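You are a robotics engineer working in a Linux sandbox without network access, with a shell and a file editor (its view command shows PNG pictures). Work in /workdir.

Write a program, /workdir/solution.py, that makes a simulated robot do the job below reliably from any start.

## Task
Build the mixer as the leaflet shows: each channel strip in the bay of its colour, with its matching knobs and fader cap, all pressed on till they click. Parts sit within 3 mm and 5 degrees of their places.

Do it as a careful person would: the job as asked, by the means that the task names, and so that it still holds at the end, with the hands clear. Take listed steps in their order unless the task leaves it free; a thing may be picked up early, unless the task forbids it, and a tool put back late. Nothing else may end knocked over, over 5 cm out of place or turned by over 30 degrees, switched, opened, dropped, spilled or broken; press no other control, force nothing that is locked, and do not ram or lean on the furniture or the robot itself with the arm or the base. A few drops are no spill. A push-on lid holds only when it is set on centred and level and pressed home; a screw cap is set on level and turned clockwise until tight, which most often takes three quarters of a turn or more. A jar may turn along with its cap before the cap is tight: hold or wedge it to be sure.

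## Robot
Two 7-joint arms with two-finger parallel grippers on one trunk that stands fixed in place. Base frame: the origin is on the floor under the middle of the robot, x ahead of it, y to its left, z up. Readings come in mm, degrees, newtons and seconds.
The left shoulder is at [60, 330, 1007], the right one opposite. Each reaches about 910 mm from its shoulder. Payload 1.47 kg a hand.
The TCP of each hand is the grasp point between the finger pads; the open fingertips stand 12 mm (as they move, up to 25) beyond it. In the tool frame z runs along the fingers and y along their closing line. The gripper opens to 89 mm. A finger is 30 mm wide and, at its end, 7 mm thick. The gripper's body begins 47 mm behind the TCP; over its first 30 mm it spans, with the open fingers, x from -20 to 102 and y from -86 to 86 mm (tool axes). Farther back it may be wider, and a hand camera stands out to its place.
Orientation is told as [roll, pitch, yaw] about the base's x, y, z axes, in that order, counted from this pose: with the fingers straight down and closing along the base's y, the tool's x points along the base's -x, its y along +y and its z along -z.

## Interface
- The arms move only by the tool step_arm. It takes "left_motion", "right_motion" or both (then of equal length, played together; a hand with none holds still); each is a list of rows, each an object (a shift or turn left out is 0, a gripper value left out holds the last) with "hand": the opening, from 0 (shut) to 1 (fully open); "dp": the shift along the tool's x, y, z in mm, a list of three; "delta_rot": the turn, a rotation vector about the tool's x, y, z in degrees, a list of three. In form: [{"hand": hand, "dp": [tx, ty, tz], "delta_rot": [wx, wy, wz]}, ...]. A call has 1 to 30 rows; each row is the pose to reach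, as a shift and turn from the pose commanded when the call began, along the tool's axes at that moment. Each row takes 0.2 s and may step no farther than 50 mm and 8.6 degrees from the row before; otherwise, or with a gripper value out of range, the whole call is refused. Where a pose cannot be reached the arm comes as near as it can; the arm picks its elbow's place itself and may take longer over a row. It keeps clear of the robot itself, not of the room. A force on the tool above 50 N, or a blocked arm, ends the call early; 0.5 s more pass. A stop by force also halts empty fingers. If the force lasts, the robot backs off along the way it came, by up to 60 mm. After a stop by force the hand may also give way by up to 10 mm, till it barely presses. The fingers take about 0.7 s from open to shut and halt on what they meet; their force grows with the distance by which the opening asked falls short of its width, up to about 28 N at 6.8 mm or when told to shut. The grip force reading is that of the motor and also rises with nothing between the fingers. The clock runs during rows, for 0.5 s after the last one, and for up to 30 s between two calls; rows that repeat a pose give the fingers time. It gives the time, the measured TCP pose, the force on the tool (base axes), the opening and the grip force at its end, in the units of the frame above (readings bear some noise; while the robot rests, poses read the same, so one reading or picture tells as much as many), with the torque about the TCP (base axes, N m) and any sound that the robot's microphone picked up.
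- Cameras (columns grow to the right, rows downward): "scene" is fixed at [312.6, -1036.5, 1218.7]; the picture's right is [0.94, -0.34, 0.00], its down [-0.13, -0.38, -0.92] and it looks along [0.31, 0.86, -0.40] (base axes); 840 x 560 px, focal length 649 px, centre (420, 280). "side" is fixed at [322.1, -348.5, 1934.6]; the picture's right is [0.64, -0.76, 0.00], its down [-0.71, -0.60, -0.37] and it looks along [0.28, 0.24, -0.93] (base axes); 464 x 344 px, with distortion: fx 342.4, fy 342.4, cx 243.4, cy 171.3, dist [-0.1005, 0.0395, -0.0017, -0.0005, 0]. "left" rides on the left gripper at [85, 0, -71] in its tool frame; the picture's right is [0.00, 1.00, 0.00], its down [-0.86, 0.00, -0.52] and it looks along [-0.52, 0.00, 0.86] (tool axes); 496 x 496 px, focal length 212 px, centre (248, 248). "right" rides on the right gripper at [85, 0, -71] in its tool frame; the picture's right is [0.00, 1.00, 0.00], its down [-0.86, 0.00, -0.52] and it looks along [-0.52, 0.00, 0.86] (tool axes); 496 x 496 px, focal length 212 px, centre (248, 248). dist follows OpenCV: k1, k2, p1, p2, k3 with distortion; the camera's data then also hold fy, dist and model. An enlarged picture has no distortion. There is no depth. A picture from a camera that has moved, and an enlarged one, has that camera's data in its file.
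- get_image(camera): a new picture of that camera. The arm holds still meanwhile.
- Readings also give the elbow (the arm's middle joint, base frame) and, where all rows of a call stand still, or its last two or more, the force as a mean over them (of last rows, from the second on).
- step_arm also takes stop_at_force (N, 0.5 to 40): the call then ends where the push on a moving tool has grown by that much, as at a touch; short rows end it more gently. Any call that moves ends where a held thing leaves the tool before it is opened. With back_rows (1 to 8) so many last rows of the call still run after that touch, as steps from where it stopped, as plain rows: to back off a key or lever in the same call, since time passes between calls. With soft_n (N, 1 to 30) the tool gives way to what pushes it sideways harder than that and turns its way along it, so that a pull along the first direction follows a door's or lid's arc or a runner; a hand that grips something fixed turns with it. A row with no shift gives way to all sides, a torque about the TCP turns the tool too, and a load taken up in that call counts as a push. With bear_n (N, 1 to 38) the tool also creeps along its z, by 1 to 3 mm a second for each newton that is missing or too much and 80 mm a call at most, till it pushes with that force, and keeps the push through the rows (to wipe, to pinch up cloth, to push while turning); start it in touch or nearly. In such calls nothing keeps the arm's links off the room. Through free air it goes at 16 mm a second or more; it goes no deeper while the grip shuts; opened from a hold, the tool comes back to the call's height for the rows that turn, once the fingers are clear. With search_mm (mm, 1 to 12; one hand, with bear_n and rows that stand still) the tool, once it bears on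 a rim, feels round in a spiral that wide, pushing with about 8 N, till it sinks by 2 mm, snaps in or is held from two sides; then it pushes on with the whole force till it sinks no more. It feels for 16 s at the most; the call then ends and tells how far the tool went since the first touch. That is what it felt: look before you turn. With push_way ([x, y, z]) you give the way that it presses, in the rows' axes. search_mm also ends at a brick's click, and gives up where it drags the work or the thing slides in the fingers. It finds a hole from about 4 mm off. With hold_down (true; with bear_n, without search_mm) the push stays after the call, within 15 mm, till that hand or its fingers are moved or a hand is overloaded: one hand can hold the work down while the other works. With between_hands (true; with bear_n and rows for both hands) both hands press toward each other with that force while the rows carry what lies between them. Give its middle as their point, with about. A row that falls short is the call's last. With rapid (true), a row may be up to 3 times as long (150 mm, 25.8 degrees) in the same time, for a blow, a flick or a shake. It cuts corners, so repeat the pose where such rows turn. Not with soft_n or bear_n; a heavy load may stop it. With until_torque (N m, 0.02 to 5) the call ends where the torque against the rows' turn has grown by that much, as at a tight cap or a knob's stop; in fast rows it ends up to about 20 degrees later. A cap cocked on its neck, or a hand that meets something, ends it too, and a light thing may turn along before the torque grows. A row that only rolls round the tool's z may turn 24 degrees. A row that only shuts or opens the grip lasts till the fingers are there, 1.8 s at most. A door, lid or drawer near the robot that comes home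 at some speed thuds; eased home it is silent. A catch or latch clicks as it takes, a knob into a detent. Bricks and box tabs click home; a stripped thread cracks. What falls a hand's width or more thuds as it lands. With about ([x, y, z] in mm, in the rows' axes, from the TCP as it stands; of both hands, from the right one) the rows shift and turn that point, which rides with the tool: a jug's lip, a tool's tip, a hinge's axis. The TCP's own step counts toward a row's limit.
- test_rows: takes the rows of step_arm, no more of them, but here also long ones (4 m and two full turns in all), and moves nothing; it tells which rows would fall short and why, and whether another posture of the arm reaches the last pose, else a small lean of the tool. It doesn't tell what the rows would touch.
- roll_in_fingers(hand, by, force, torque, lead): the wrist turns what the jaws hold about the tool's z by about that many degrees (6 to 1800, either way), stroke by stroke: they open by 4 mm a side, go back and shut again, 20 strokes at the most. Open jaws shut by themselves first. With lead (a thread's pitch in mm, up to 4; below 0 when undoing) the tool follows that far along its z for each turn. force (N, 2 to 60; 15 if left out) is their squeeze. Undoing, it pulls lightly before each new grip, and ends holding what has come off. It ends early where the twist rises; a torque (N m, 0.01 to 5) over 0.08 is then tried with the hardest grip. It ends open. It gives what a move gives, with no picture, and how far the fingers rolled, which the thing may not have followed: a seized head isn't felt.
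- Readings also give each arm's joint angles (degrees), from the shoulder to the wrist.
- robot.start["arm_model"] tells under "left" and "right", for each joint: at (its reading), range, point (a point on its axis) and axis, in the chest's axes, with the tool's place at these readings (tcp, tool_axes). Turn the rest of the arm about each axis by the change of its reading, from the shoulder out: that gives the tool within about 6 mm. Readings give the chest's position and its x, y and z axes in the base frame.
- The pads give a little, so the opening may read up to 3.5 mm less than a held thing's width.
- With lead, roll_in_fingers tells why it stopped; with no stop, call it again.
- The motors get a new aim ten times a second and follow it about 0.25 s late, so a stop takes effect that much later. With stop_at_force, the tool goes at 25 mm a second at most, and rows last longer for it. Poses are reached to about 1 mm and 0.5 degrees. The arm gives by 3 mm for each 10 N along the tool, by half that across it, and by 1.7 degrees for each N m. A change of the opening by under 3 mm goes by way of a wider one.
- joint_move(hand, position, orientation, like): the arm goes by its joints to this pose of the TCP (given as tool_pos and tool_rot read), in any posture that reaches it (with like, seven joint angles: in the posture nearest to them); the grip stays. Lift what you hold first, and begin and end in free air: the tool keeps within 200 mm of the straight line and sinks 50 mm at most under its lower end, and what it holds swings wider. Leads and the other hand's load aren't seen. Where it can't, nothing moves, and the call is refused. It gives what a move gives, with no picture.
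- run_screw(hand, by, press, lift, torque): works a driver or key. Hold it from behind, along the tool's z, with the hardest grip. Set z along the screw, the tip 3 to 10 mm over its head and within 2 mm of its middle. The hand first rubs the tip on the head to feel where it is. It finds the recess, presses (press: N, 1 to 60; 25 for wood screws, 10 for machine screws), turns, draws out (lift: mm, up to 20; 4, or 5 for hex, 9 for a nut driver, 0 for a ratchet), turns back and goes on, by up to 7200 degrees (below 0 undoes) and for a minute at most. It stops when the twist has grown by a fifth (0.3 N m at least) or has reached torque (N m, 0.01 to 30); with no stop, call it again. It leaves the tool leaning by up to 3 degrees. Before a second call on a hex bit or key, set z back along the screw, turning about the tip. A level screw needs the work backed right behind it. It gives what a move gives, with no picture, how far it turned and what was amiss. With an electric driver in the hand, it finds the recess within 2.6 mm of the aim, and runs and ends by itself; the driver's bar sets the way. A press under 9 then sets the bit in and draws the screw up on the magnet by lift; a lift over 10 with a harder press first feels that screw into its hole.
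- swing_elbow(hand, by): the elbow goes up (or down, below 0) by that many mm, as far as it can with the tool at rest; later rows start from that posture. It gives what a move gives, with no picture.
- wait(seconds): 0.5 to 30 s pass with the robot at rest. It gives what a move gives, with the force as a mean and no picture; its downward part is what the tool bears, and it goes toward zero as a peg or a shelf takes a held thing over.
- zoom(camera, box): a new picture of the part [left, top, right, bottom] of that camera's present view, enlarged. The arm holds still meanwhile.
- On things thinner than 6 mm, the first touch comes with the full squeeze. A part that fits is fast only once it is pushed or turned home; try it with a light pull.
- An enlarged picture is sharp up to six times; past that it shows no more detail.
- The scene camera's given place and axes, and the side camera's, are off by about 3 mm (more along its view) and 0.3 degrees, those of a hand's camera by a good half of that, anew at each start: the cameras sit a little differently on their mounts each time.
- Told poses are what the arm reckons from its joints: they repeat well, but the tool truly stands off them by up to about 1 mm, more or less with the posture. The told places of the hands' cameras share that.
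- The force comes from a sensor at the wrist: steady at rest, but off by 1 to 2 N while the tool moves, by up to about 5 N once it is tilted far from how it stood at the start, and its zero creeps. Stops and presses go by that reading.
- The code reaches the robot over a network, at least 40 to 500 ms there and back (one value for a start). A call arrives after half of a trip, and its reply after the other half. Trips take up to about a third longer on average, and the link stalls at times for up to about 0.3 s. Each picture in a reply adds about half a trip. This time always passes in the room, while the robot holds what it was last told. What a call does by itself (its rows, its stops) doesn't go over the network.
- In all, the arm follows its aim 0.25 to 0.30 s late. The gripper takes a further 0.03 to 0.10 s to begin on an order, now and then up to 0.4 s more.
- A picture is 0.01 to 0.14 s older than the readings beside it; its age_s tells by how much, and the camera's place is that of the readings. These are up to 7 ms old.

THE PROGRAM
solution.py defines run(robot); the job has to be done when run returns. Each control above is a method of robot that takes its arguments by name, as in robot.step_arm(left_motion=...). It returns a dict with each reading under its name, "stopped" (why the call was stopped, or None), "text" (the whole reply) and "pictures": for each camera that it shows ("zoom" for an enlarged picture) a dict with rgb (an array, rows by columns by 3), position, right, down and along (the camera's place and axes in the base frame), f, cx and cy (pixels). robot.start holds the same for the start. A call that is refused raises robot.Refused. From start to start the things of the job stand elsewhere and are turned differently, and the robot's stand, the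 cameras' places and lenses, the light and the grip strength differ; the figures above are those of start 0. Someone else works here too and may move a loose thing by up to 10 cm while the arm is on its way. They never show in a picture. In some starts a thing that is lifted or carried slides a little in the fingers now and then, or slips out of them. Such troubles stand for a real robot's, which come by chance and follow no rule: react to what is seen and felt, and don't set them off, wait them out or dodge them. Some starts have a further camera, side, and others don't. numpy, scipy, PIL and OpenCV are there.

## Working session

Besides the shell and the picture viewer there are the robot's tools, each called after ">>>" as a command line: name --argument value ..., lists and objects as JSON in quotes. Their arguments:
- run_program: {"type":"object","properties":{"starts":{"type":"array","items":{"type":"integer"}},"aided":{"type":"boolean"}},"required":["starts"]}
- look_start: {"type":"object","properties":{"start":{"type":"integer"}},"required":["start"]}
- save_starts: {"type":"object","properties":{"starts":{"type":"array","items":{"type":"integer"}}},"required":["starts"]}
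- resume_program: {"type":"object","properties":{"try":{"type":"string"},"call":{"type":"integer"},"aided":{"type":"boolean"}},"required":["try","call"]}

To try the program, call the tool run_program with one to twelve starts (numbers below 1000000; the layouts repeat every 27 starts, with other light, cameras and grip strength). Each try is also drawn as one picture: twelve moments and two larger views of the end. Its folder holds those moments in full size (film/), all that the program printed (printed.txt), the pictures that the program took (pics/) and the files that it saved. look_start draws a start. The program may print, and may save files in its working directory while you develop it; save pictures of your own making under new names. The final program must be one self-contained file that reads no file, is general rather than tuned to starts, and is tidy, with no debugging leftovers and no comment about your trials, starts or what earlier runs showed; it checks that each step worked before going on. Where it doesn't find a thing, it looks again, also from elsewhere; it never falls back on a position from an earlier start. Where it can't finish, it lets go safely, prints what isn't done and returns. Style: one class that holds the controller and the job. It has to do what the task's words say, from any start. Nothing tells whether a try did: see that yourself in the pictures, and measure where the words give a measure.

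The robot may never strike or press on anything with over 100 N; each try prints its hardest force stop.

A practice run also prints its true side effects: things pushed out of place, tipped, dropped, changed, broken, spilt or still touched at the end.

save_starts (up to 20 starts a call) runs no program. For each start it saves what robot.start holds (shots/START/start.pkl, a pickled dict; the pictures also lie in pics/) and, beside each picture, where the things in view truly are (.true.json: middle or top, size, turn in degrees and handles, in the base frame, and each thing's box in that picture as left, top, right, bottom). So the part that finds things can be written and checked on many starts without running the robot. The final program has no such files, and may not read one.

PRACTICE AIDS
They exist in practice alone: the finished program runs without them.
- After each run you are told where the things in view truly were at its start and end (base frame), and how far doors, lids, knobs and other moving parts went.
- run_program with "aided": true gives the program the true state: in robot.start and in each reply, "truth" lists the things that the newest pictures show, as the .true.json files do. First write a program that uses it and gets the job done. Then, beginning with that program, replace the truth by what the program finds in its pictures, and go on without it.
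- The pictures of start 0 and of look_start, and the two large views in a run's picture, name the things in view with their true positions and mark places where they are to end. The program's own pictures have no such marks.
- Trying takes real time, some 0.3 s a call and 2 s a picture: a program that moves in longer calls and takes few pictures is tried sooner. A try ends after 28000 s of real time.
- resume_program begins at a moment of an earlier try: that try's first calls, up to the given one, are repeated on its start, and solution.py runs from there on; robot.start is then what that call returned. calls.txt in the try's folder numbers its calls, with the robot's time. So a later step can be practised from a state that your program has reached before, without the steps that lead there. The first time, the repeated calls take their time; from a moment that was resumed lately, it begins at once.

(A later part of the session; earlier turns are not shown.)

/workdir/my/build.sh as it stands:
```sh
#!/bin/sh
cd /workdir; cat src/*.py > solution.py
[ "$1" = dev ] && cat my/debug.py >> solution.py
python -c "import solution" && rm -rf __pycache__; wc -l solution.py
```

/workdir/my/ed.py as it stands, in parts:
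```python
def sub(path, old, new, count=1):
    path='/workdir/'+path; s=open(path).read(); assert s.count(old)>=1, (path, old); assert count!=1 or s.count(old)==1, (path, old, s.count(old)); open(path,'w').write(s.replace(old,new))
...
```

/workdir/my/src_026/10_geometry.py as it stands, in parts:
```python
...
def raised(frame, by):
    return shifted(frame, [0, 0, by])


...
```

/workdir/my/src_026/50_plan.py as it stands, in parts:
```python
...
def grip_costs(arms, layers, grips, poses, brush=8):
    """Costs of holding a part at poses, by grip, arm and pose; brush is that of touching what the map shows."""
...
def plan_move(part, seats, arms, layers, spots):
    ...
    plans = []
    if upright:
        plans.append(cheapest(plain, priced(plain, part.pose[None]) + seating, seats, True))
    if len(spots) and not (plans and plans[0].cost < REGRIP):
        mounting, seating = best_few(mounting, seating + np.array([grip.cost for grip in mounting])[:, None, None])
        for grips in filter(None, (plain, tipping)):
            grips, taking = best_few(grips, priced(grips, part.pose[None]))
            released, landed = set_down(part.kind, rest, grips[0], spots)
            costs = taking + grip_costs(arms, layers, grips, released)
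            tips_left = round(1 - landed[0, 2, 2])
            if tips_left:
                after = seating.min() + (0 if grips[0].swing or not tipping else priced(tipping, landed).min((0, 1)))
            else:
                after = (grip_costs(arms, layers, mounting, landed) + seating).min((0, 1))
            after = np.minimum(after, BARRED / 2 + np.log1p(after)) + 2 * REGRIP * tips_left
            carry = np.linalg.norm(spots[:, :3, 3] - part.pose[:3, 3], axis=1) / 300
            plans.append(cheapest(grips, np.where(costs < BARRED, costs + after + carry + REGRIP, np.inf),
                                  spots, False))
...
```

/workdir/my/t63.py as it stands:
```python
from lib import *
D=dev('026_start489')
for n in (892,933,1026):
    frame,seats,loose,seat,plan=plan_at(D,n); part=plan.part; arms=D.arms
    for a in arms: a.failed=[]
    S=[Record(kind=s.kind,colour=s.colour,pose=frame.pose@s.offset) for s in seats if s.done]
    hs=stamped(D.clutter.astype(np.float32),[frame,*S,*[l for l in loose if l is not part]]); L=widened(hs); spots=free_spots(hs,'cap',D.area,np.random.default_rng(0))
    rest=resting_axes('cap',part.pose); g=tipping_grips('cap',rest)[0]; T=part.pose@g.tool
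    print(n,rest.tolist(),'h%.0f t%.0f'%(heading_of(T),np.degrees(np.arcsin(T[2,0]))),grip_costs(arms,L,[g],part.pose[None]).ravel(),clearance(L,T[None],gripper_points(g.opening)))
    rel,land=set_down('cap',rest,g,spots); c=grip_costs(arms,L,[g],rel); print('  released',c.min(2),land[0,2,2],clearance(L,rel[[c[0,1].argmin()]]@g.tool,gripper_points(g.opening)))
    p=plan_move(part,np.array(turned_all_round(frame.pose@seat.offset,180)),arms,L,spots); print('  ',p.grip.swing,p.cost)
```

```bash
cd /workdir; cat src/80_builder.py; cat my/ed.py | head -40
```

```text
# ---------------------------------------------------------------- the robot's program

class MixerBuilder:
    """Moves the arms, finds the frame and the parts, and builds the mixer part by part.

    A step that does not work raises RuntimeError; the part is then looked at anew and tried again."""

    def __init__(self, robot):
        self.robot = robot
        self.readings = dict(robot.start)
        self.arms = [self.read_arm(hand) for hand in SIDES]
        self.random = np.random.default_rng(0)
        self.clutter = np.full(MAP_SHAPE, 75, np.float32)
        self.frame, self.area = None, None
        self.seats, self.loose, self.tried = [], [], []
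        self.snaps, self.pops = 0, 0
        self.troubles = (RuntimeError, robot.Refused)

    # ------------------------------------------------------------ controller

    def call(self, control, **arguments):
        reply = getattr(self.robot, control)(**arguments)
        self.readings.update(reply)
        self.snaps += len(re.findall(r'\bsnap\b', reply['text']))
        self.pops += len(re.findall(r'\bpop\b', reply['text']))
        return reply

    def clicks(self):
        """How many parts are fast: each snaps as it takes, and pops if it comes loose again."""
        return self.snaps - self.pops

    def late(self):
        return self.readings['t'] > TIME_LIMIT

    def read_arm(self, hand):
        """The model of an arm and of its camera, and its state."""
        start = self.robot.start
        told, picture = start['arm_model'][hand], start['pictures'][hand]
        chest = raised(pose(start['chest position'], np.array(start['chest axes']).T), -DESK)
        arm = Record(hand=hand, side=SIDES[hand], joints=np.array(told['at']), limits=np.array(told['range']),
                     points=apply(chest, told['point']), axes=unit(np.array(told['axis'])) @ chest[:3, :3].T,
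                     f=picture['f'], size=len(picture['rgb']), correction=pose(), desk=DESK,
                     parked=False, plan=None, held=None, failed=[])
        arm.tool = arm.commanded = self.measured(arm)
        arm.mount = np.linalg.inv(arm.tool) @ raised(lens_of(picture), -DESK)
        return arm

    def measured(self, arm):
        axes = Rotation.from_euler('xyz', self.readings[arm.hand + '_tool_rot'], degrees=True).as_matrix()
        return raised(pose(self.readings[arm.hand + '_tool_pos'], axes @ TOOL_DOWN), -arm.desk)

    def opening(self, arm):
        return self.readings[arm.hand + '_gripper_width']

    def load(self, arm):
        return -self.readings[arm.hand + '_wrist_force'][2]

    def set_opening(self, arm, opening):
        self.call('step_arm', **{arm.hand + '_motion': [{'hand': opening / FULL_OPENING}] * 2})

    def check_hold(self, arm):
        if arm.held is not None and abs(self.opening(arm) + 1 - arm.plan.grip.width) > 3.5:
            raise RuntimeError('the part is not in the fingers as it should be')

    def move(self, arm, goal, step=40, still=2, **options):
        """Moves the tool straight to goal; returns whether it went all the way. Without options it has to."""
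        step = max(step, apart(arm.commanded, goal)[0] / 27)
        path = np.linalg.inv(arm.commanded) @ (glide(arm, arm.commanded, goal, step) + [goal] * still)
        rows = [{'dp': row[:3, 3].tolist(), 'delta_rot': turn_of(row[:3, :3]).tolist()} for row in path]
        stopped = self.call('step_arm', **{arm.hand + '_motion': rows}, **options)['stopped']
        now = self.measured(arm)
        there = apart(now, goal)[0] < 4
        if stopped or not (there or options):
            arm.commanded = now
        else:
            arm.commanded = midway(now, goal) if there else goal
        self.check_hold(arm)
        if not options and (stopped or apart(now, goal)[0] > 15):
            raise RuntimeError(f'the {arm.hand} arm did not get there')
        return not stopped

    def lower(self, arm, goal, force, step=10):
        """Moves until the goal or a touch; returns how far the tool is left from the goal."""
        self.move(arm, goal, step, stop_at_force=force)
        return apart(self.measured(arm), goal)[0]

    def rise(self, arm, by):
        self.move(arm, raised(self.measured(arm), by), 12)

    def lift(self, arm, way, load):
        """Lifts the held part; returns whether it came along with no more than a load. If not, it goes back."""
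        start = self.measured(arm)
        for share in (0.2, 1) if covers(self.frame, start[:3, 3]) else (1,):
            if not self.move(arm, shifted(start, np.multiply(way, share)), 8, stop_at_force=5) or self.load(arm) > load:
                self.lower(arm, start, 8)
                return False
        return True

    def seated(self):
        return [Record(kind=seat.kind, colour=seat.colour, pose=self.frame.pose @ seat.offset)
                for seat in self.seats if seat.done]

    def layers(self, but=None, wary=False):
        """The map of all that a hand may run into, but for one part; if wary, with room for a strip that is lost."""
        things = [self.frame, *self.seated(), *self.loose] if self.frame else []
        if wary and any(self.missing(colour, True) for colour in COLOURS):
            things.append(Record(kind='frame', pose=raised(self.frame.pose, 45)))
        return widened(stamped(self.clutter, [thing for thing in things if thing is not but]))

    def travel(self, arm, goal):
        """Takes the tool up, over everything in the way, and down to goal."""
        for other in self.arms:
            if other is not arm and not other.parked:
                self.park(other)
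        self.fly(arm, goal)

    def park(self, arm):
        self.fly(arm, self.looking(arm, (520, 450 * arm.side, 370), 0))
        arm.parked = True

    def fly(self, arm, goal):
        arm.parked = False
        points, layers = gripper_points(round(self.opening(arm))), self.layers(arm.plan and arm.plan.part, wary=True)
        if arm.held is not None:
            points = np.vstack([points, apply(arm.held, solid_points(arm.plan.part.kind, 5))])

        def gaps(tools):
            return clearance(layers, tools, points)[:, -1]

        way = np.array([arm.commanded, *glide(arm, arm.commanded, goal, 20)])
        height = np.max(way[:, 2, 3] - gaps(way)) + 18
        if height > arm.commanded[2, 3] + 3:
            self.move(arm, raised(arm.commanded, height - arm.commanded[2, 3]), 25)
        descent = max(0, height - goal[2, 3])
        self.swing(arm, raised(goal, descent), gaps)
        if not descent:
            self.move(arm, goal)
        elif self.lower(arm, goal, 8) > 5:
            raise RuntimeError('something is in the way')

    def swing(self, arm, goal, gaps):
        """Goes to goal by the joints, in an easy posture, on the first way that is clear and is accepted."""
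        ends = postures(arm, goal)
        if not ends:
            raise RuntimeError(f'the place is out of the {arm.hand} arm\'s reach')
        for end, (stride, arch) in itertools.product(ends, ROUTES if arm.held is None else ROUTES[2:]):
            stages = route(arm, np.array(self.readings[arm.hand + '_joint angles']), end, stride, arch)
            tools = arm_chain(arm, np.linspace(stages[:-1], stages[1:], 25, axis=1).reshape(-1, 7))[0]
            astray = tools[:, :3, 3] - np.linspace(*tools[[0, -1], :3, 3], len(tools))
            if gaps(tools).min() > 6 and np.linalg.norm(astray, axis=1).max() < 120:
                goals = [*arm_chain(arm, stages)[0][1:-1], goal]
                if all(self.pose_arm(arm, *stage) for stage in zip(goals, stages[1:])):
                    return
        self.move(arm, goal)

    def pose_arm(self, arm, goal, joints):
        """One move by the joints; returns whether the robot accepted it."""
        angles = Rotation.from_matrix(goal[:3, :3] @ TOOL_DOWN).as_euler('xyz', degrees=True)
        try:
            stopped = self.call('joint_move', hand=arm.hand, position=raised(goal, arm.desk)[:3, 3].tolist(),
                                orientation=angles.tolist(), like=joints.tolist())['stopped']
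        except self.robot.Refused:
            return False
        arm.commanded = self.measured(arm) if stopped else goal
        self.check_hold(arm)
        if stopped:
            raise RuntimeError(f'the {arm.hand} arm did not get there ({stopped})')
        return True

    # ------------------------------------------------------------ looking

    @staticmethod
    def looking(arm, place, heading, tilt=LOOK_TILT):
        """The tool pose that puts the camera at a place."""
        axes = aim(heading, tilt)
        return pose(np.asarray(place) - axes @ arm.mount[:3, 3], axes)

    def look(self, arm, target=None, half=0):
        """A view from the hand's camera: whole, or enlarged to what lies within half of a target."""
        tool = self.measured(arm)
        if target is None:
            picture = self.call('get_image', camera=arm.hand)['pictures'][arm.hand]
        else:
            local = apply(np.linalg.inv(tool @ arm.mount), target)
            radius = int(np.clip(arm.f * half / local[2], arm.size / 12 + 1, arm.size / 2))
            middle = np.clip(arm.size / 2 + arm.f * local[:2] / local[2], radius, arm.size - radius).astype(int)
            box = np.append(middle - radius, middle + radius).tolist()
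            picture = self.call('zoom', camera=arm.hand, box=box)['pictures']['zoom']
        view = Record(rgb=picture['rgb'], f=picture['f'], centre=np.array([picture['cx'], picture['cy']]) - 0.5,
                      tool=tool, lens=raised(lens_of(picture) @ arm.correction, -arm.desk), opening=self.opening(arm))
        view.free = unblocked(view)
        return view

    def look_from(self, arm, place, heading, tilt=LOOK_TILT, target=None, half=0):
        """Takes the camera to a place, at a tilt that the arm can reach there, and looks."""
        tools = [self.looking(arm, place, heading, tilt + more) for more in (0, -15, 15, -30, 28)]
        self.travel(arm, next((tool for tool in tools if postures(arm, tool)), tools[0]))
        return self.look(arm, target, half)

    def look_around(self, place, offsets, half=0):
        """Views of a place from offsets: along the arm's way there, across it, and up.

        Enlarged views are taken from two of them only, if possible from where the frame does not hide the place."""
        arm = max(self.arms, key=lambda arm: arm.side * place[1] - 240 * arm.parked)
        out, inward = bearing(place - arm.points[0]), np.linalg.inv(self.frame.pose)
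        eyes = [place + yawed(out) @ offset for offset in offsets]
        if half:
            eyes = sorted(eyes, key=lambda eye: hidden(*apply(inward, [eye, place]), SOLIDS['frame']).any())[:2]
        return [self.look_from(arm, eye, out, LOOK_TILT, place if half else None, half) for eye in eyes]

    def sweep(self, arm, scatter=0):
        """Views of the arm's side of the desk, from places that are off the usual ones by up to scatter."""
        return [self.look_from(arm, place + self.random.uniform(-scatter, scatter, 3) * [1, 1, 0], heading, tilt)
                for place, heading, tilt in SURVEY[arm.hand]]

    def survey(self):
        """Views of the whole desk, which also calibrate the cameras and give the desk's height."""
        views = []
        for arm in self.arms[::-1]:
            own = self.sweep(arm)
            arm.correction, level = calibrate(own)
            arm.desk, arm.commanded = arm.desk + level, raised(arm.commanded, -level)
            for view in own:
                view.tool, view.lens = raised(view.tool, -level), raised(view.lens @ arm.correction, -level)
            views += own
        return views

    def empty_bays(self):
        return [not any(seat.done and seat.offset[1, 3] == side for seat in self.seats) for side in BAYS]

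    def locate_frame(self, views, arms):
        """Finds the frame in the views, or else in new ones; returns the views."""
        for arm in [*arms * 2, None]:
            found = views and find_frame(views, self.empty_bays())
            if found:
                self.frame = Record(kind='frame', pose=found.pose)
                return views
            if arm:
                views = views + self.sweep(arm, 50)
        raise RuntimeError('the frame is not to be seen')

    def contrast(self, colour, place):
        """The colour that sets a part off at a place: none, if it lies on the strip of its own colour."""
        own = [thing for thing in self.seated() if (thing.kind, thing.colour) == ('strip', colour)]
        return None if any(covers(thing, place, 6) for thing in own) else colour

    def known(self, place, reach, but=None):
        """The frame, and the knobs and caps that are known within reach of a place, but for one."""
        return [self.frame] + [thing for thing in self.loose + self.seated() if thing.kind != 'strip'
                               and thing is not but and np.linalg.norm(thing.pose[:3, 3] - place) < reach]

    def inspect(self, colour, near, strip):
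        """Takes note of the loose part of a colour that two close views show near a pose, if there is one."""
        height, half, measure = (265, 110, measure_strip) if strip else (225, 45, measure_small)
        views = self.look_around(near[:3, 3], [(-70, -100, height), (-70, 100, height), (-150, 0, height)], half)
        found = measure(views, self.known(near[:3, 3], 50), self.contrast(colour, near[:3, 3]), near)
        inside = apply(found.pose, box_corners((-3, -3, -3), (3, 3, 3)) + [0, 0, 17 * strip])
        known = self.loose + [thing for thing in self.seated() if thing.kind != 'strip']
        if (found.quality > (0.46 if strip else 0.6) and found.score > 8
                and colour_share(views, colour, inside) > (0.3 if colour in HUES else 0.15)
                and not any(covers(thing, found.pose[:3, 3]) for thing in known)):
            self.loose.append(Record(kind=found.kind, colour=colour, pose=found.pose, sure=True))

    def missing(self, colour, strip):
        """Whether a colour's strip, or else one of its small parts, is still to be found."""
        wanted, known = (sum(thing.colour == colour and (thing.kind == 'strip') == strip for thing in things)
                         for things in ([seat for seat in self.seats if not seat.done], self.loose))
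        return wanted > known

    def patches(self, views, colour, strip):
        """Patches on the desk and on the mixer that may be parts not yet known: new and clear ones first."""
        height, *sizes = (38, (25, 65), (115, 190)) if strip else (14, (7, 26), (9, 36))
        views = [without_parts(view, [part for part in self.loose if part.colour == colour]) for view in views]
        inward, found = np.linalg.inv(self.frame.pose), []
        for patch in blobs(views if strip else [without_parts(view, [self.frame]) for view in views],
                           colour, height, *sizes):
            x, y, _ = apply(inward, patch.place)
            if -280 < x < (-85 if abs(y) < 120 else 150 if abs(y) < 290 else 240) and abs(patch.place[1]) < 720:
< truncated lines 281-373 >
...eturn False
        arm, part.sure = stroke.arm, False
        arm.failed.append(stroke.tool)
        self.set_opening(arm, stroke.opening)
        self.travel(arm, raised(stroke.tool, 25))
        if self.lower(arm, stroke.tool, 4, 4) > 8:
            raise RuntimeError('the fingers met something')
        self.lower(arm, shifted(arm.commanded, stroke.way - [0, 0, 1]), 7)
        part.pose = shifted(part.pose, (self.measured(arm) - stroke.tool)[:3, 3] * [1, 1, 0])
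        self.rise(arm, 25)
        return True

    def pick_up(self, plan):
        """Hovers over the part, measures it once more, and takes it."""
        arm, part, grip = plan.arm, plan.part, plan.grip
        part.sure = False
        self.set_opening(arm, grip.opening)
        self.travel(arm, raised(part.pose @ grip.tool, 35))
        view = self.look(arm, part.pose[:3, 3], 110 if part.kind == 'strip' else 30)
        found = fit_part(part.kind, [view], self.known(part.pose[:3, 3], 30, part), scattered(part.pose, 3),
                         [4, 4, 0.7, 1, 1, 1.5], 4, self.contrast(part.colour, part.pose[:3, 3]))
        if found.quality < 0.45:
            raise RuntimeError('the part is no longer where it was')
        part.pose = found.pose
        tool, up = part.pose @ grip.tool, part.pose[:3, :3] @ plan.rest[:, 2]
        self.move(arm, shifted(tool, 24 * up))
        load = self.load(arm) + (4 if part.kind == 'strip' else 1 if covers(self.frame, tool[:3, 3]) else 3)
        if self.lower(arm, tool, 5, 6) > 4:
            raise RuntimeError('the fingers met something')
        self.set_opening(arm, 0)
        arm.plan, arm.held = plan, np.linalg.inv(self.measured(arm)) @ part.pose
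        arm.held[1, 3] = np.linalg.inv(grip.tool)[1, 3]
        if not self.lift(arm, 20 * up, load):
            self.let_go(arm)
            raise RuntimeError('the part is stuck')

    def let_go(self, arm):
        """Opens the fingers as far as they were before the grip, and takes them up."""
        opening, arm.plan, arm.held = arm.plan.grip.opening, None, None
        self.set_opening(arm, opening)
        self.rise(arm, 25)

    def put_down(self, arm, spot):
        """Sets the held part down at a spot."""
        part, grip = arm.plan.part, arm.plan.grip
        (released,), (landed,) = set_down(part.kind, arm.plan.rest, grip, spot[None])
        tool = released @ np.linalg.inv(arm.held)
        self.travel(arm, raised(tool, 12))
        if self.lower(arm, raised(tool, -3), 4, 3) > 11:
            self.clutter = stamped(self.clutter, [Record(kind=part.kind, pose=landed)])
            raise RuntimeError('the spot is not free')
        part.pose = landed
        self.let_go(arm)

    def barred(self, plan, tool):
        """Whether a tool pose is out of reach, or leaves the opened fingers no room."""
        grip = Record(tool=pose(), opening=plan.grip.opening)
        return grip_costs([plan.arm], self.layers(plan.part), [grip], tool[None]).min() > BARRED

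    def sight(self, arm, seat, offset):
        """Measures the held part and the frame in one view from over the seat; returns the tool's pose in it."""
        part, strip = arm.plan.part, seat.kind == 'strip'
        hover = shifted(offset, (0, 0, 58) if strip else (0, 42 * arm.side, 28))
        for again in (False, True):
            self.travel(arm, self.frame.pose @ hover @ np.linalg.inv(arm.held))
            view = self.look(arm, apply(self.frame.pose, hover[:3, 3] * [1, 1, 0] + [10, 0, 0]), 170 if strip else 85)
            expected = view.tool @ arm.held
            held = measure_held(view if strip else self.look(arm, expected[:3, 3], 24), part, expected)
            if held.quality < 0.45:
                raise RuntimeError('the part is not seen in the fingers')
            arm.held = np.linalg.inv(view.tool) @ held.pose
            blockers = [(held.pose, SOLIDS[part.kind])]
            frame = fit(frame_model(self.empty_bays()), [view], scattered(self.frame.pose, 3),
                        [4, 4, 2, 0.2, 0.2, 1], 3, blockers=blockers)
            if frame.quality > 0.4:
                self.frame.pose = frame.pose
                seated = frame.pose @ offset
                tool = seated @ np.linalg.inv(arm.held)
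                if self.barred(arm.plan, raised(tool, STRIP_DROP * strip)):
                    raise RuntimeError('the part has shifted too far in the fingers')
                self.move(arm, raised(tool, hover[2, 3] - offset[2, 3]), 20)
                return tool
            if not again:
                self.locate_frame([], [arm])
        raise RuntimeError('the frame is not seen under the hand')

    def press(self, arm, home, force):
        """Presses down toward a tool pose; returns how far above it the tool is left."""
        self.move(arm, raised(home, -force), 2, stop_at_force=force)
        return self.measured(arm)[2, 3] - home[2, 3]

    def drop_in(self, arm, tool):
        """Lets a strip down into its bay; returns whether it went in."""
        self.move(arm, raised(tool, 40))
        return any(self.lower(arm, raised(tool, STRIP_DROP), force, 4) < 4 for force in (4, 9))

    def put_on(self, arm, tool):
        """Presses a knob or cap onto its shaft, feeling for it if need be; returns whether it went on."""
        snaps, clicks = self.snaps, self.clicks()
        self.move(arm, raised(tool, 15), 8)
        self.move(arm, raised(tool, 14))
        feeling = {'search_mm': 3} if self.press(arm, tool, 7) > 4.5 else {'still': 8}
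        if self.snaps == snaps:
            self.move(arm, arm.commanded, bear_n=12, push_way=(-arm.commanded[2, :3]).tolist(), **feeling)
        return self.clicks() > clicks or self.measured(arm)[2, 3] - tool[2, 3] < 4.5

    def straighten(self, plan, tool, seated):
        """Looks at a knob that was let go on its shaft at a tool pose, and turns it till its pointer is to the rear."""
        for _ in range(3):
            view = self.look(plan.arm, seated[:3, 3], 24)
            found = fit(MODELS['knob'], [view], scattered(seated, 1.5), [2, 2, 2, 0.5, 0.5, 2], 2)
            error = bearing(pointed(view, found.pose, 180)[:3, 0] @ seated[:3, :3])
            goal = seated @ pose(axes=yawed(np.clip(-error, -25, 25))) @ np.linalg.inv(seated) @ tool
            if found.quality < 0.5 or abs(error) < 4.5 or self.barred(plan, goal):
                return
            if self.lower(plan.arm, tool, 5, 6) < 4:
                self.set_opening(plan.arm, 0)
                self.move(plan.arm, goal, until_torque=0.3)
                self.set_opening(plan.arm, plan.grip.opening)
                tool = self.measured(plan.arm)
            self.rise(plan.arm, 25)

    def pushing(self, seat, axes, ahead):
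        """The tool pose whose fingertips rest on a seated part, some way ahead of its middle."""
        top = apply(self.frame.pose @ seat.offset, (0, 0, TOPS[seat.kind])) + ahead * yawed(heading_of(axes))[:, 0]
        tips = [axes @ (x, 0, fingertip(PUSHES[seat.kind][0])) for x in (-16, 16)]
        return pose(top - min(tips, key=lambda tip: tip[2]), axes)

    def hand_over(self, seat):
        """An arm whose hand is over a seat, or is taken there; over a strip the fingers stand astride its middle."""
        for arm in self.arms:
            own = np.linalg.inv(self.frame.pose @ seat.offset) @ arm.commanded
            if np.all(np.abs(own[:3, 3]) < (110, 20, 110)) and (seat.kind != 'strip' or abs(own[1, 1]) > 0.995):
                return arm
        tools = [raised(self.pushing(seat, self.frame.pose[:3, :3] @ aim(0, tilt), 0), 45) for tilt in (30, 45)]
        costs = np.array([reach_cost(arm, np.array(tools)) + 2 * arm.parked for arm in self.arms])
        arm, tool = np.unravel_index(costs.argmin(), costs.shape)
        self.travel(self.arms[arm], tools[tool])
        return self.arms[arm]

    def push_home(self, seats, clicks):
        """Presses the parts in some seats with the fingertips, by turns and ever harder, until so many are fast."""
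        for attempt, seat in itertools.product(range(3), seats):
            if self.clicks() < clicks:
                arm, (opening, pushes) = self.hand_over(seat), PUSHES[seat.kind]
                ahead, force = pushes[attempt]
                home = self.pushing(seat, arm.commanded[:3, :3], ahead)
                self.set_opening(arm, opening)
                self.lower(arm, raised(home, 18), 8)
                self.press(arm, home, force)
                self.rise(arm, 30)

    def fasten(self, seat, part, snaps, clicks):
        """Makes a part that rests in its seat fast, and the strip under it too, if that has come loose since."""
        strip = [other for other in self.seats if other.done and (other.kind, other.colour) == ('strip', seat.colour)]
        part.sure = False
        self.push_home([seat, *strip], clicks + 1)
        if self.snaps == snaps:
            raise RuntimeError('the part does not click home')
        self.loose, seat.done = [other for other in self.loose if other is not part], True

    def mount(self, arm, seat):
        """Puts the held part in its seat."""
        plan, offset = arm.plan, np.linalg.inv(self.frame.pose) @ arm.plan.goal
        offset[:3, 3] = seat.offset[:3, 3]
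        snaps, clicks, insert = self.snaps, self.clicks(), self.drop_in if seat.kind == 'strip' else self.put_on
        for _ in range(3):
            tool = self.sight(arm, seat, offset)
            load = self.load(arm) + (2.5 if seat.kind == 'strip' else 1.2)
            if insert(arm, tool) or not self.lift(arm, (0, 0, 25), load):
                plan.part.pose = tool @ arm.held
                self.let_go(arm)
                if seat.kind == 'knob':
                    self.straighten(plan, tool, self.frame.pose @ offset)
                return self.fasten(seat, plan.part, snaps, clicks)
        raise RuntimeError('the part does not go into its seat')

    def set_aside(self, arm):
        """Puts the held part down at a free spot nearby."""
        part, grip = arm.plan.part, arm.plan.grip
        grip.width = self.opening(arm) + 1
        grip.opening = min(round(grip.width) + 12, FULL_OPENING)
        spots = self.spots(part)
        if not len(spots):
            raise RuntimeError('there is no free spot')
        costs = grip_costs([arm], self.layers(part), [grip], set_down(part.kind, arm.plan.rest, grip, spots)[0])[0, 0]
        costs += np.linalg.norm(spots[:, :3, 3] - arm.commanded[:3, 3], axis=1) / 100
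        self.put_down(arm, spots[costs.argmin()])

    def release(self, arm):
        """Lets go of the part where the hand is: lowers it until it rests, unless it has slipped out."""
        part = arm.plan.part
        part.pose = self.measured(arm) @ arm.held
        if self.opening(arm) > 4:
            self.lower(arm, raised(self.measured(arm), -part.pose[2, 3]), 4)
            part.pose = self.measured(arm) @ arm.held
        else:
            part.pose[2, 3] = BODIES[part.kind][1][2] + 4 + DECK * covers(self.frame, part.pose[:3, 3])
        self.let_go(arm)

    def recover(self, arm):
        """After a step that failed: frees the hand of what it still holds, and takes it clear."""
        for attempt in range(5):
            try:
                if arm.held is None:
                    return self.rise(arm, 25)
                return (self.set_aside if attempt < 3 and self.opening(arm) > 4 else self.release)(arm)
            except self.troubles as trouble:
                print(f'While getting the {arm.hand} hand clear: {trouble}')

    def advance(self, seat, plan):
        """Carries out a plan; a tool pose at which that fails is avoided from then on."""
        risky = plan.part.pose @ plan.grip.tool
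        try:
            self.pick_up(plan)
            risky = plan.goal @ plan.grip.tool
            if plan.into_seat:
                self.mount(plan.arm, seat)
            else:
                self.put_down(plan.arm, plan.goal)
        except self.troubles:
            plan.arm.failed.append(risky)
            raise

    def install(self, seat):
        """Takes a part to a seat, by way of other grips where need be."""
        pressed = False
        for attempt in range(8):
            if seat.done or self.late():
                return
            try:
                parts = self.search(seat)
                parts = [part for part in parts if covers(self.frame, part.pose[:3, 3])] or parts
                resting = [part for part in parts if rests_in(part, self.frame.pose @ seat.offset, attempt < 5)]
                if resting and not pressed:
                    pressed = True
                    self.fasten(seat, resting[0], self.snaps, self.clicks())
                elif plan := self.choose(seat, parts):
                    if not (self.cramped(plan) and self.rake(plan.part)):
                        self.advance(seat, plan)
                elif not any(self.rake(part) for part in parts):
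                    return
            except self.troubles as trouble:
                print(f'{seat.name}: {trouble}')
                for arm in self.arms:
                    if not arm.parked:
                        self.recover(arm)

    # ------------------------------------------------------------ the job

    def build(self):
        """Goes through the leaflet's steps; within a step, what did not work gets a second turn."""
        self.take_stock()
        for step in range(len(LEAFLET)):
            for seat in [seat for seat in self.seats if seat.step == step] * 2:
                if seat.kind == 'strip' or not self.empty_bays()[BAYS.index(seat.offset[1, 3])]:
                    self.install(seat)
        if all(seat.done for seat in self.seats):
            self.push_home(self.seats[::-1], len(self.seats))

    def run(self):
        try:
            self.build()
        except self.troubles as trouble:
            print(f'Giving up: {trouble}')
        for arm in self.arms:
            try:
                self.park(arm)
            except self.troubles:
                self.recover(arm)
        left = [seat.name for seat in self.seats if not seat.done] if self.seats else ['the whole mixer']
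        if not left and self.clicks() < len(self.seats):
            left = ['a part has come loose and does not click home again']
        print(f"Not done: {', '.join(left)}." if left else 'The mixer is built.')


def run(robot):
    MixerBuilder(robot).run()
def sub(path, old, new, count=1):
    path='/workdir/'+path; s=open(path).read(); assert s.count(old)>=1, (path, old); assert count!=1 or s.count(old)==1, (path, old, s.count(old)); open(path,'w').write(s.replace(old,new))
def between(path, start, end, new):
    path='/workdir/'+path; s=open(path).read(); a=s.index(start); b=s.index(end,a); open(path,'w').write(s[:a]+new+s[b:])
H,G,V,T,F,P,B=['src/'+n+'.py' for n in ('00_head','10_geometry','20_views','30_fit','40_find','50_plan','80_builder')]; D='my/debug.py'
```

```bash
cd /workdir/my; python - <<'E'
from ed import *
sub(P,"costs = taking + grip_costs(arms, layers, grips, released)\n","costs = taking + grip_costs(arms, layers, grips, np.array([raised(goal, 2) for goal in released]))\n")
E
cd ..; sh my/build.sh dev; python my/lint.py; cd my; time python t63.py; sed -n 278,378p ../src/80_builder.py
```

```text
1846 solution.py
unused globals {'run'}
undefined attrs set()
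unused {'__init__', 'run'}
892 [[0.0, -1.0, -0.0], [0.0, -0.0, 1.0], [-1.0, -0.0, -0.0]] h-89 t55 [31.74  0.54] [[5.97 3.97 3.97 3.97]]
  released [[8.92 8.92]] 1.0 [[2.61 0.61 0.61 0.61]]
   70 6.42851548026448
933 [[0.0, -1.0, -0.0], [0.0, 0.0, 1.0], [-1.0, -0.0, 0.0]] h18 t55 [70.06  0.  ] [[5.77 3.77 3.77 3.77]]
  released [[8.92 8.92]] 1.0 [[2.61 0.61 0.61 0.61]]
   70 5.841989833740285
1026 [[0.0, -1.0, -0.0], [0.0, 0.0, 1.0], [-1.0, -0.0, 0.0]] h15 t55 [70.53  0.  ] [[6.16 4.16 4.16 4.16]]
  released [[8.92 8.92]] 0.9999999999999999 [[2.61 0.61 0.61 0.61]]
   70 5.879360460295531
                           colour, height, *sizes):
            x, y, _ = apply(inward, patch.place)
            if -280 < x < (-85 if abs(y) < 120 else 150 if abs(y) < 290 else 240) and abs(patch.place[1]) < 720:
                found.append(patch)
        if strip or self.seated():
            own = stamped(0 * self.clutter, [thing for thing in self.seated() if thing.colour == colour])
            others = cv2.dilate(own, disc(1)) == 0
            found += [patch for patch in blobs(views, colour, height + DECK - 12 * strip, *sizes, others)
                      if np.all(np.abs(apply(inward, patch.place)[:2]) < (85, 130))]
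        return sorted(found, key=lambda patch: (sum(np.linalg.norm(patch.place - place) < 12 for place in self.tried),
                                                -patch.clarity))

    def gather(self, views, colour, strip):
        """Looks closely at patches of a colour in the views until its strip, or else its small parts, are known."""
        for patch in self.patches(views, colour, strip)[:5]:
            if self.missing(colour, strip) and not self.late():
                try:
                    self.inspect(colour, pose(patch.place - [0, 0, 14 * strip], yawed(patch.yaw)), strip)
                except self.troubles as trouble:
                    print(f'While looking for a {colour} part: {trouble}')
                self.tried.append(patch.place)

    def comb(self, kind, colour):
        """Looks for a knob or cap that lies on the strip of its own colour."""
        for plate in [thing.pose for thing in self.seated() if (thing.kind, thing.colour) == ('strip', colour)]:
            offsets = np.array([(-60, -90, 240), (-60, 90, 240)]) + self.random.uniform(-20, 20, (2, 3))
            views = self.look_around(apply(plate, (0, 0, 28)), offsets, 90)
            places = apply(plate, list(itertools.product(range(-72, 100, 7), range(-24, 25, 6), [20])))
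            self.inspect(colour, scan_small(views, self.known(plate[:3, 3], 85), None, kind, places).pose, False)

    def review(self, part):
        """Measures a part anew where it is thought to be; if it is not there, looks for it round about."""
        place, strip = part.pose[:3, 3], part.kind == 'strip'
        self.loose = [other for other in self.loose if other is not part]
        self.inspect(part.colour, part.pose, strip)
        if self.missing(part.colour, strip):
            views = self.look_around(place * [1, 1, 0], [(-40, -130, 310), (-70, 0, 310), (-40, 130, 310)])
            self.gather(views, part.colour, strip)
        if self.missing(part.colour, strip) and covers(self.frame, place, 40):
            self.comb(part.kind, part.colour)

    def search(self, seat):
        """The loose parts that belong in a seat; where none is known, the desk is searched again."""
        strip = seat.kind == 'strip'
        for part in [part for part in self.loose if not part.sure]:
            self.review(part)
        for arm in [*self.arms[::1 if strip else -1], None]:
            parts = [part for part in self.loose if (part.kind, part.colour) == (seat.kind, seat.colour)]
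            if parts or not arm or self.late():
                return parts
            self.gather(self.sweep(arm, 50), seat.colour, strip)
            if self.missing(seat.colour, strip):
                self.comb(seat.kind, seat.colour)

    def take_stock(self):
        """Finds the frame, its seats, the parts, and what else stands on the desk."""
        views = self.locate_frame(self.survey(), self.arms)
        sides = dict(zip(read_labels(views, self.frame.pose), BAYS))
        self.seats = [Record(name=f'{colour} {name}', step=step, kind=kind, colour=colour,
                             offset=pose((x, sides[colour], z)), done=False)
                      for step, (name, kind, colours, x, z) in enumerate(LEAFLET) for colour in colours]
        walls = keep_out(self.frame.pose)
        self.clutter = np.maximum(self.clutter, walls)
        for arm in [None, *self.arms[::-1]]:
            unknown = [(colour, strip) for strip in (True, False) for colour in COLOURS if self.missing(colour, strip)]
            latest = self.sweep(arm, 50) if arm and unknown else views
            for colour, strip in unknown:
                self.gather(latest, colour, strip)
        places = np.array([thing.pose[:2, 3] for thing in (self.frame, *self.loose)])
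        self.area = places.min(0) + [10, 0], np.array([self.frame.pose[0, 3], places[:, 1].max()])
        self.clutter = np.maximum(map_clutter(views, [self.frame, *self.loose], self.area[0][0] - 25), walls)

    # ------------------------------------------------------------ handling

    def spots(self, part):
        return free_spots(self.layers(part)[..., 1], part.kind, self.area, self.random)

    def choose(self, seat, parts):
        """The cheapest move of one of the parts toward filling a seat, or None."""
        seated = self.frame.pose @ seat.offset
        seats = turned_all_round(seated, 180 if seat.kind == 'cap' else 360)
        plans = [plan_move(part, np.array(seats), self.arms, self.layers(part), self.spots(part)) for part in parts]
        return min(filter(None, plans), key=lambda plan: plan.cost, default=None)

    def cramped(self, plan):
        """Whether a grip has too little room; it needs more on the mixer, and after each failure at that place."""
        place, tool = plan.part.pose[:3, 3], plan.part.pose @ plan.grip.tool
        doubts = covers(self.frame, place) + sum(np.linalg.norm(failed[:3, 3] - place) < 35
                                                 for arm in self.arms for failed in arm.failed)
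        return clearance(self.layers(plan.part), tool[None], gripper_points(plan.grip.opening))[0, min(doubts, 2)] < 0

    def rake(self, part):
        """Pushes a knob or cap with the fingertips to where there is more room; returns whether there was a way."""
        stroke = part.kind != 'strip' and plan_rake(part, self.arms, self.layers(part), self.area[0][0] + 20)
        if not stroke:
            return False
        arm, part.sure = stroke.arm, False
        arm.failed.append(stroke.tool)
        self.set_opening(arm, stroke.opening)
        self.travel(arm, raised(stroke.tool, 25))
        if self.lower(arm, stroke.tool, 4, 4) > 8:
real	0m4.494s
user	0m4.737s
sys	0m0.229s
```

```bash
cd /workdir/my; timeout 200 python mock.py 1 s 2>&1 | tail -8; cd ..; sh my/build.sh; python my/lint.py; awk 'length>120' solution.py | wc -l; tail -5 solution.py; grep -n "TIME_LIMIT" solution.py; grep -nE "open\(|truth|STRESS|debug|pickle|imwrite|\.save" solution.py; rm -rf my/src_027; cp -r src my/src_027
```

```text
OK clicks 22-2
1730 solution.py
unused globals {'run'}
undefined attrs set()
unused {'__init__', 'run'}
0
        print(f"Not done: {', '.join(left)}." if left else 'The mixer is built.')


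def run(robot):
    MixerBuilder(robot).run()
69:TIME_LIMIT = 2400
1115:        return self.readings['t'] > TIME_LIMIT
```

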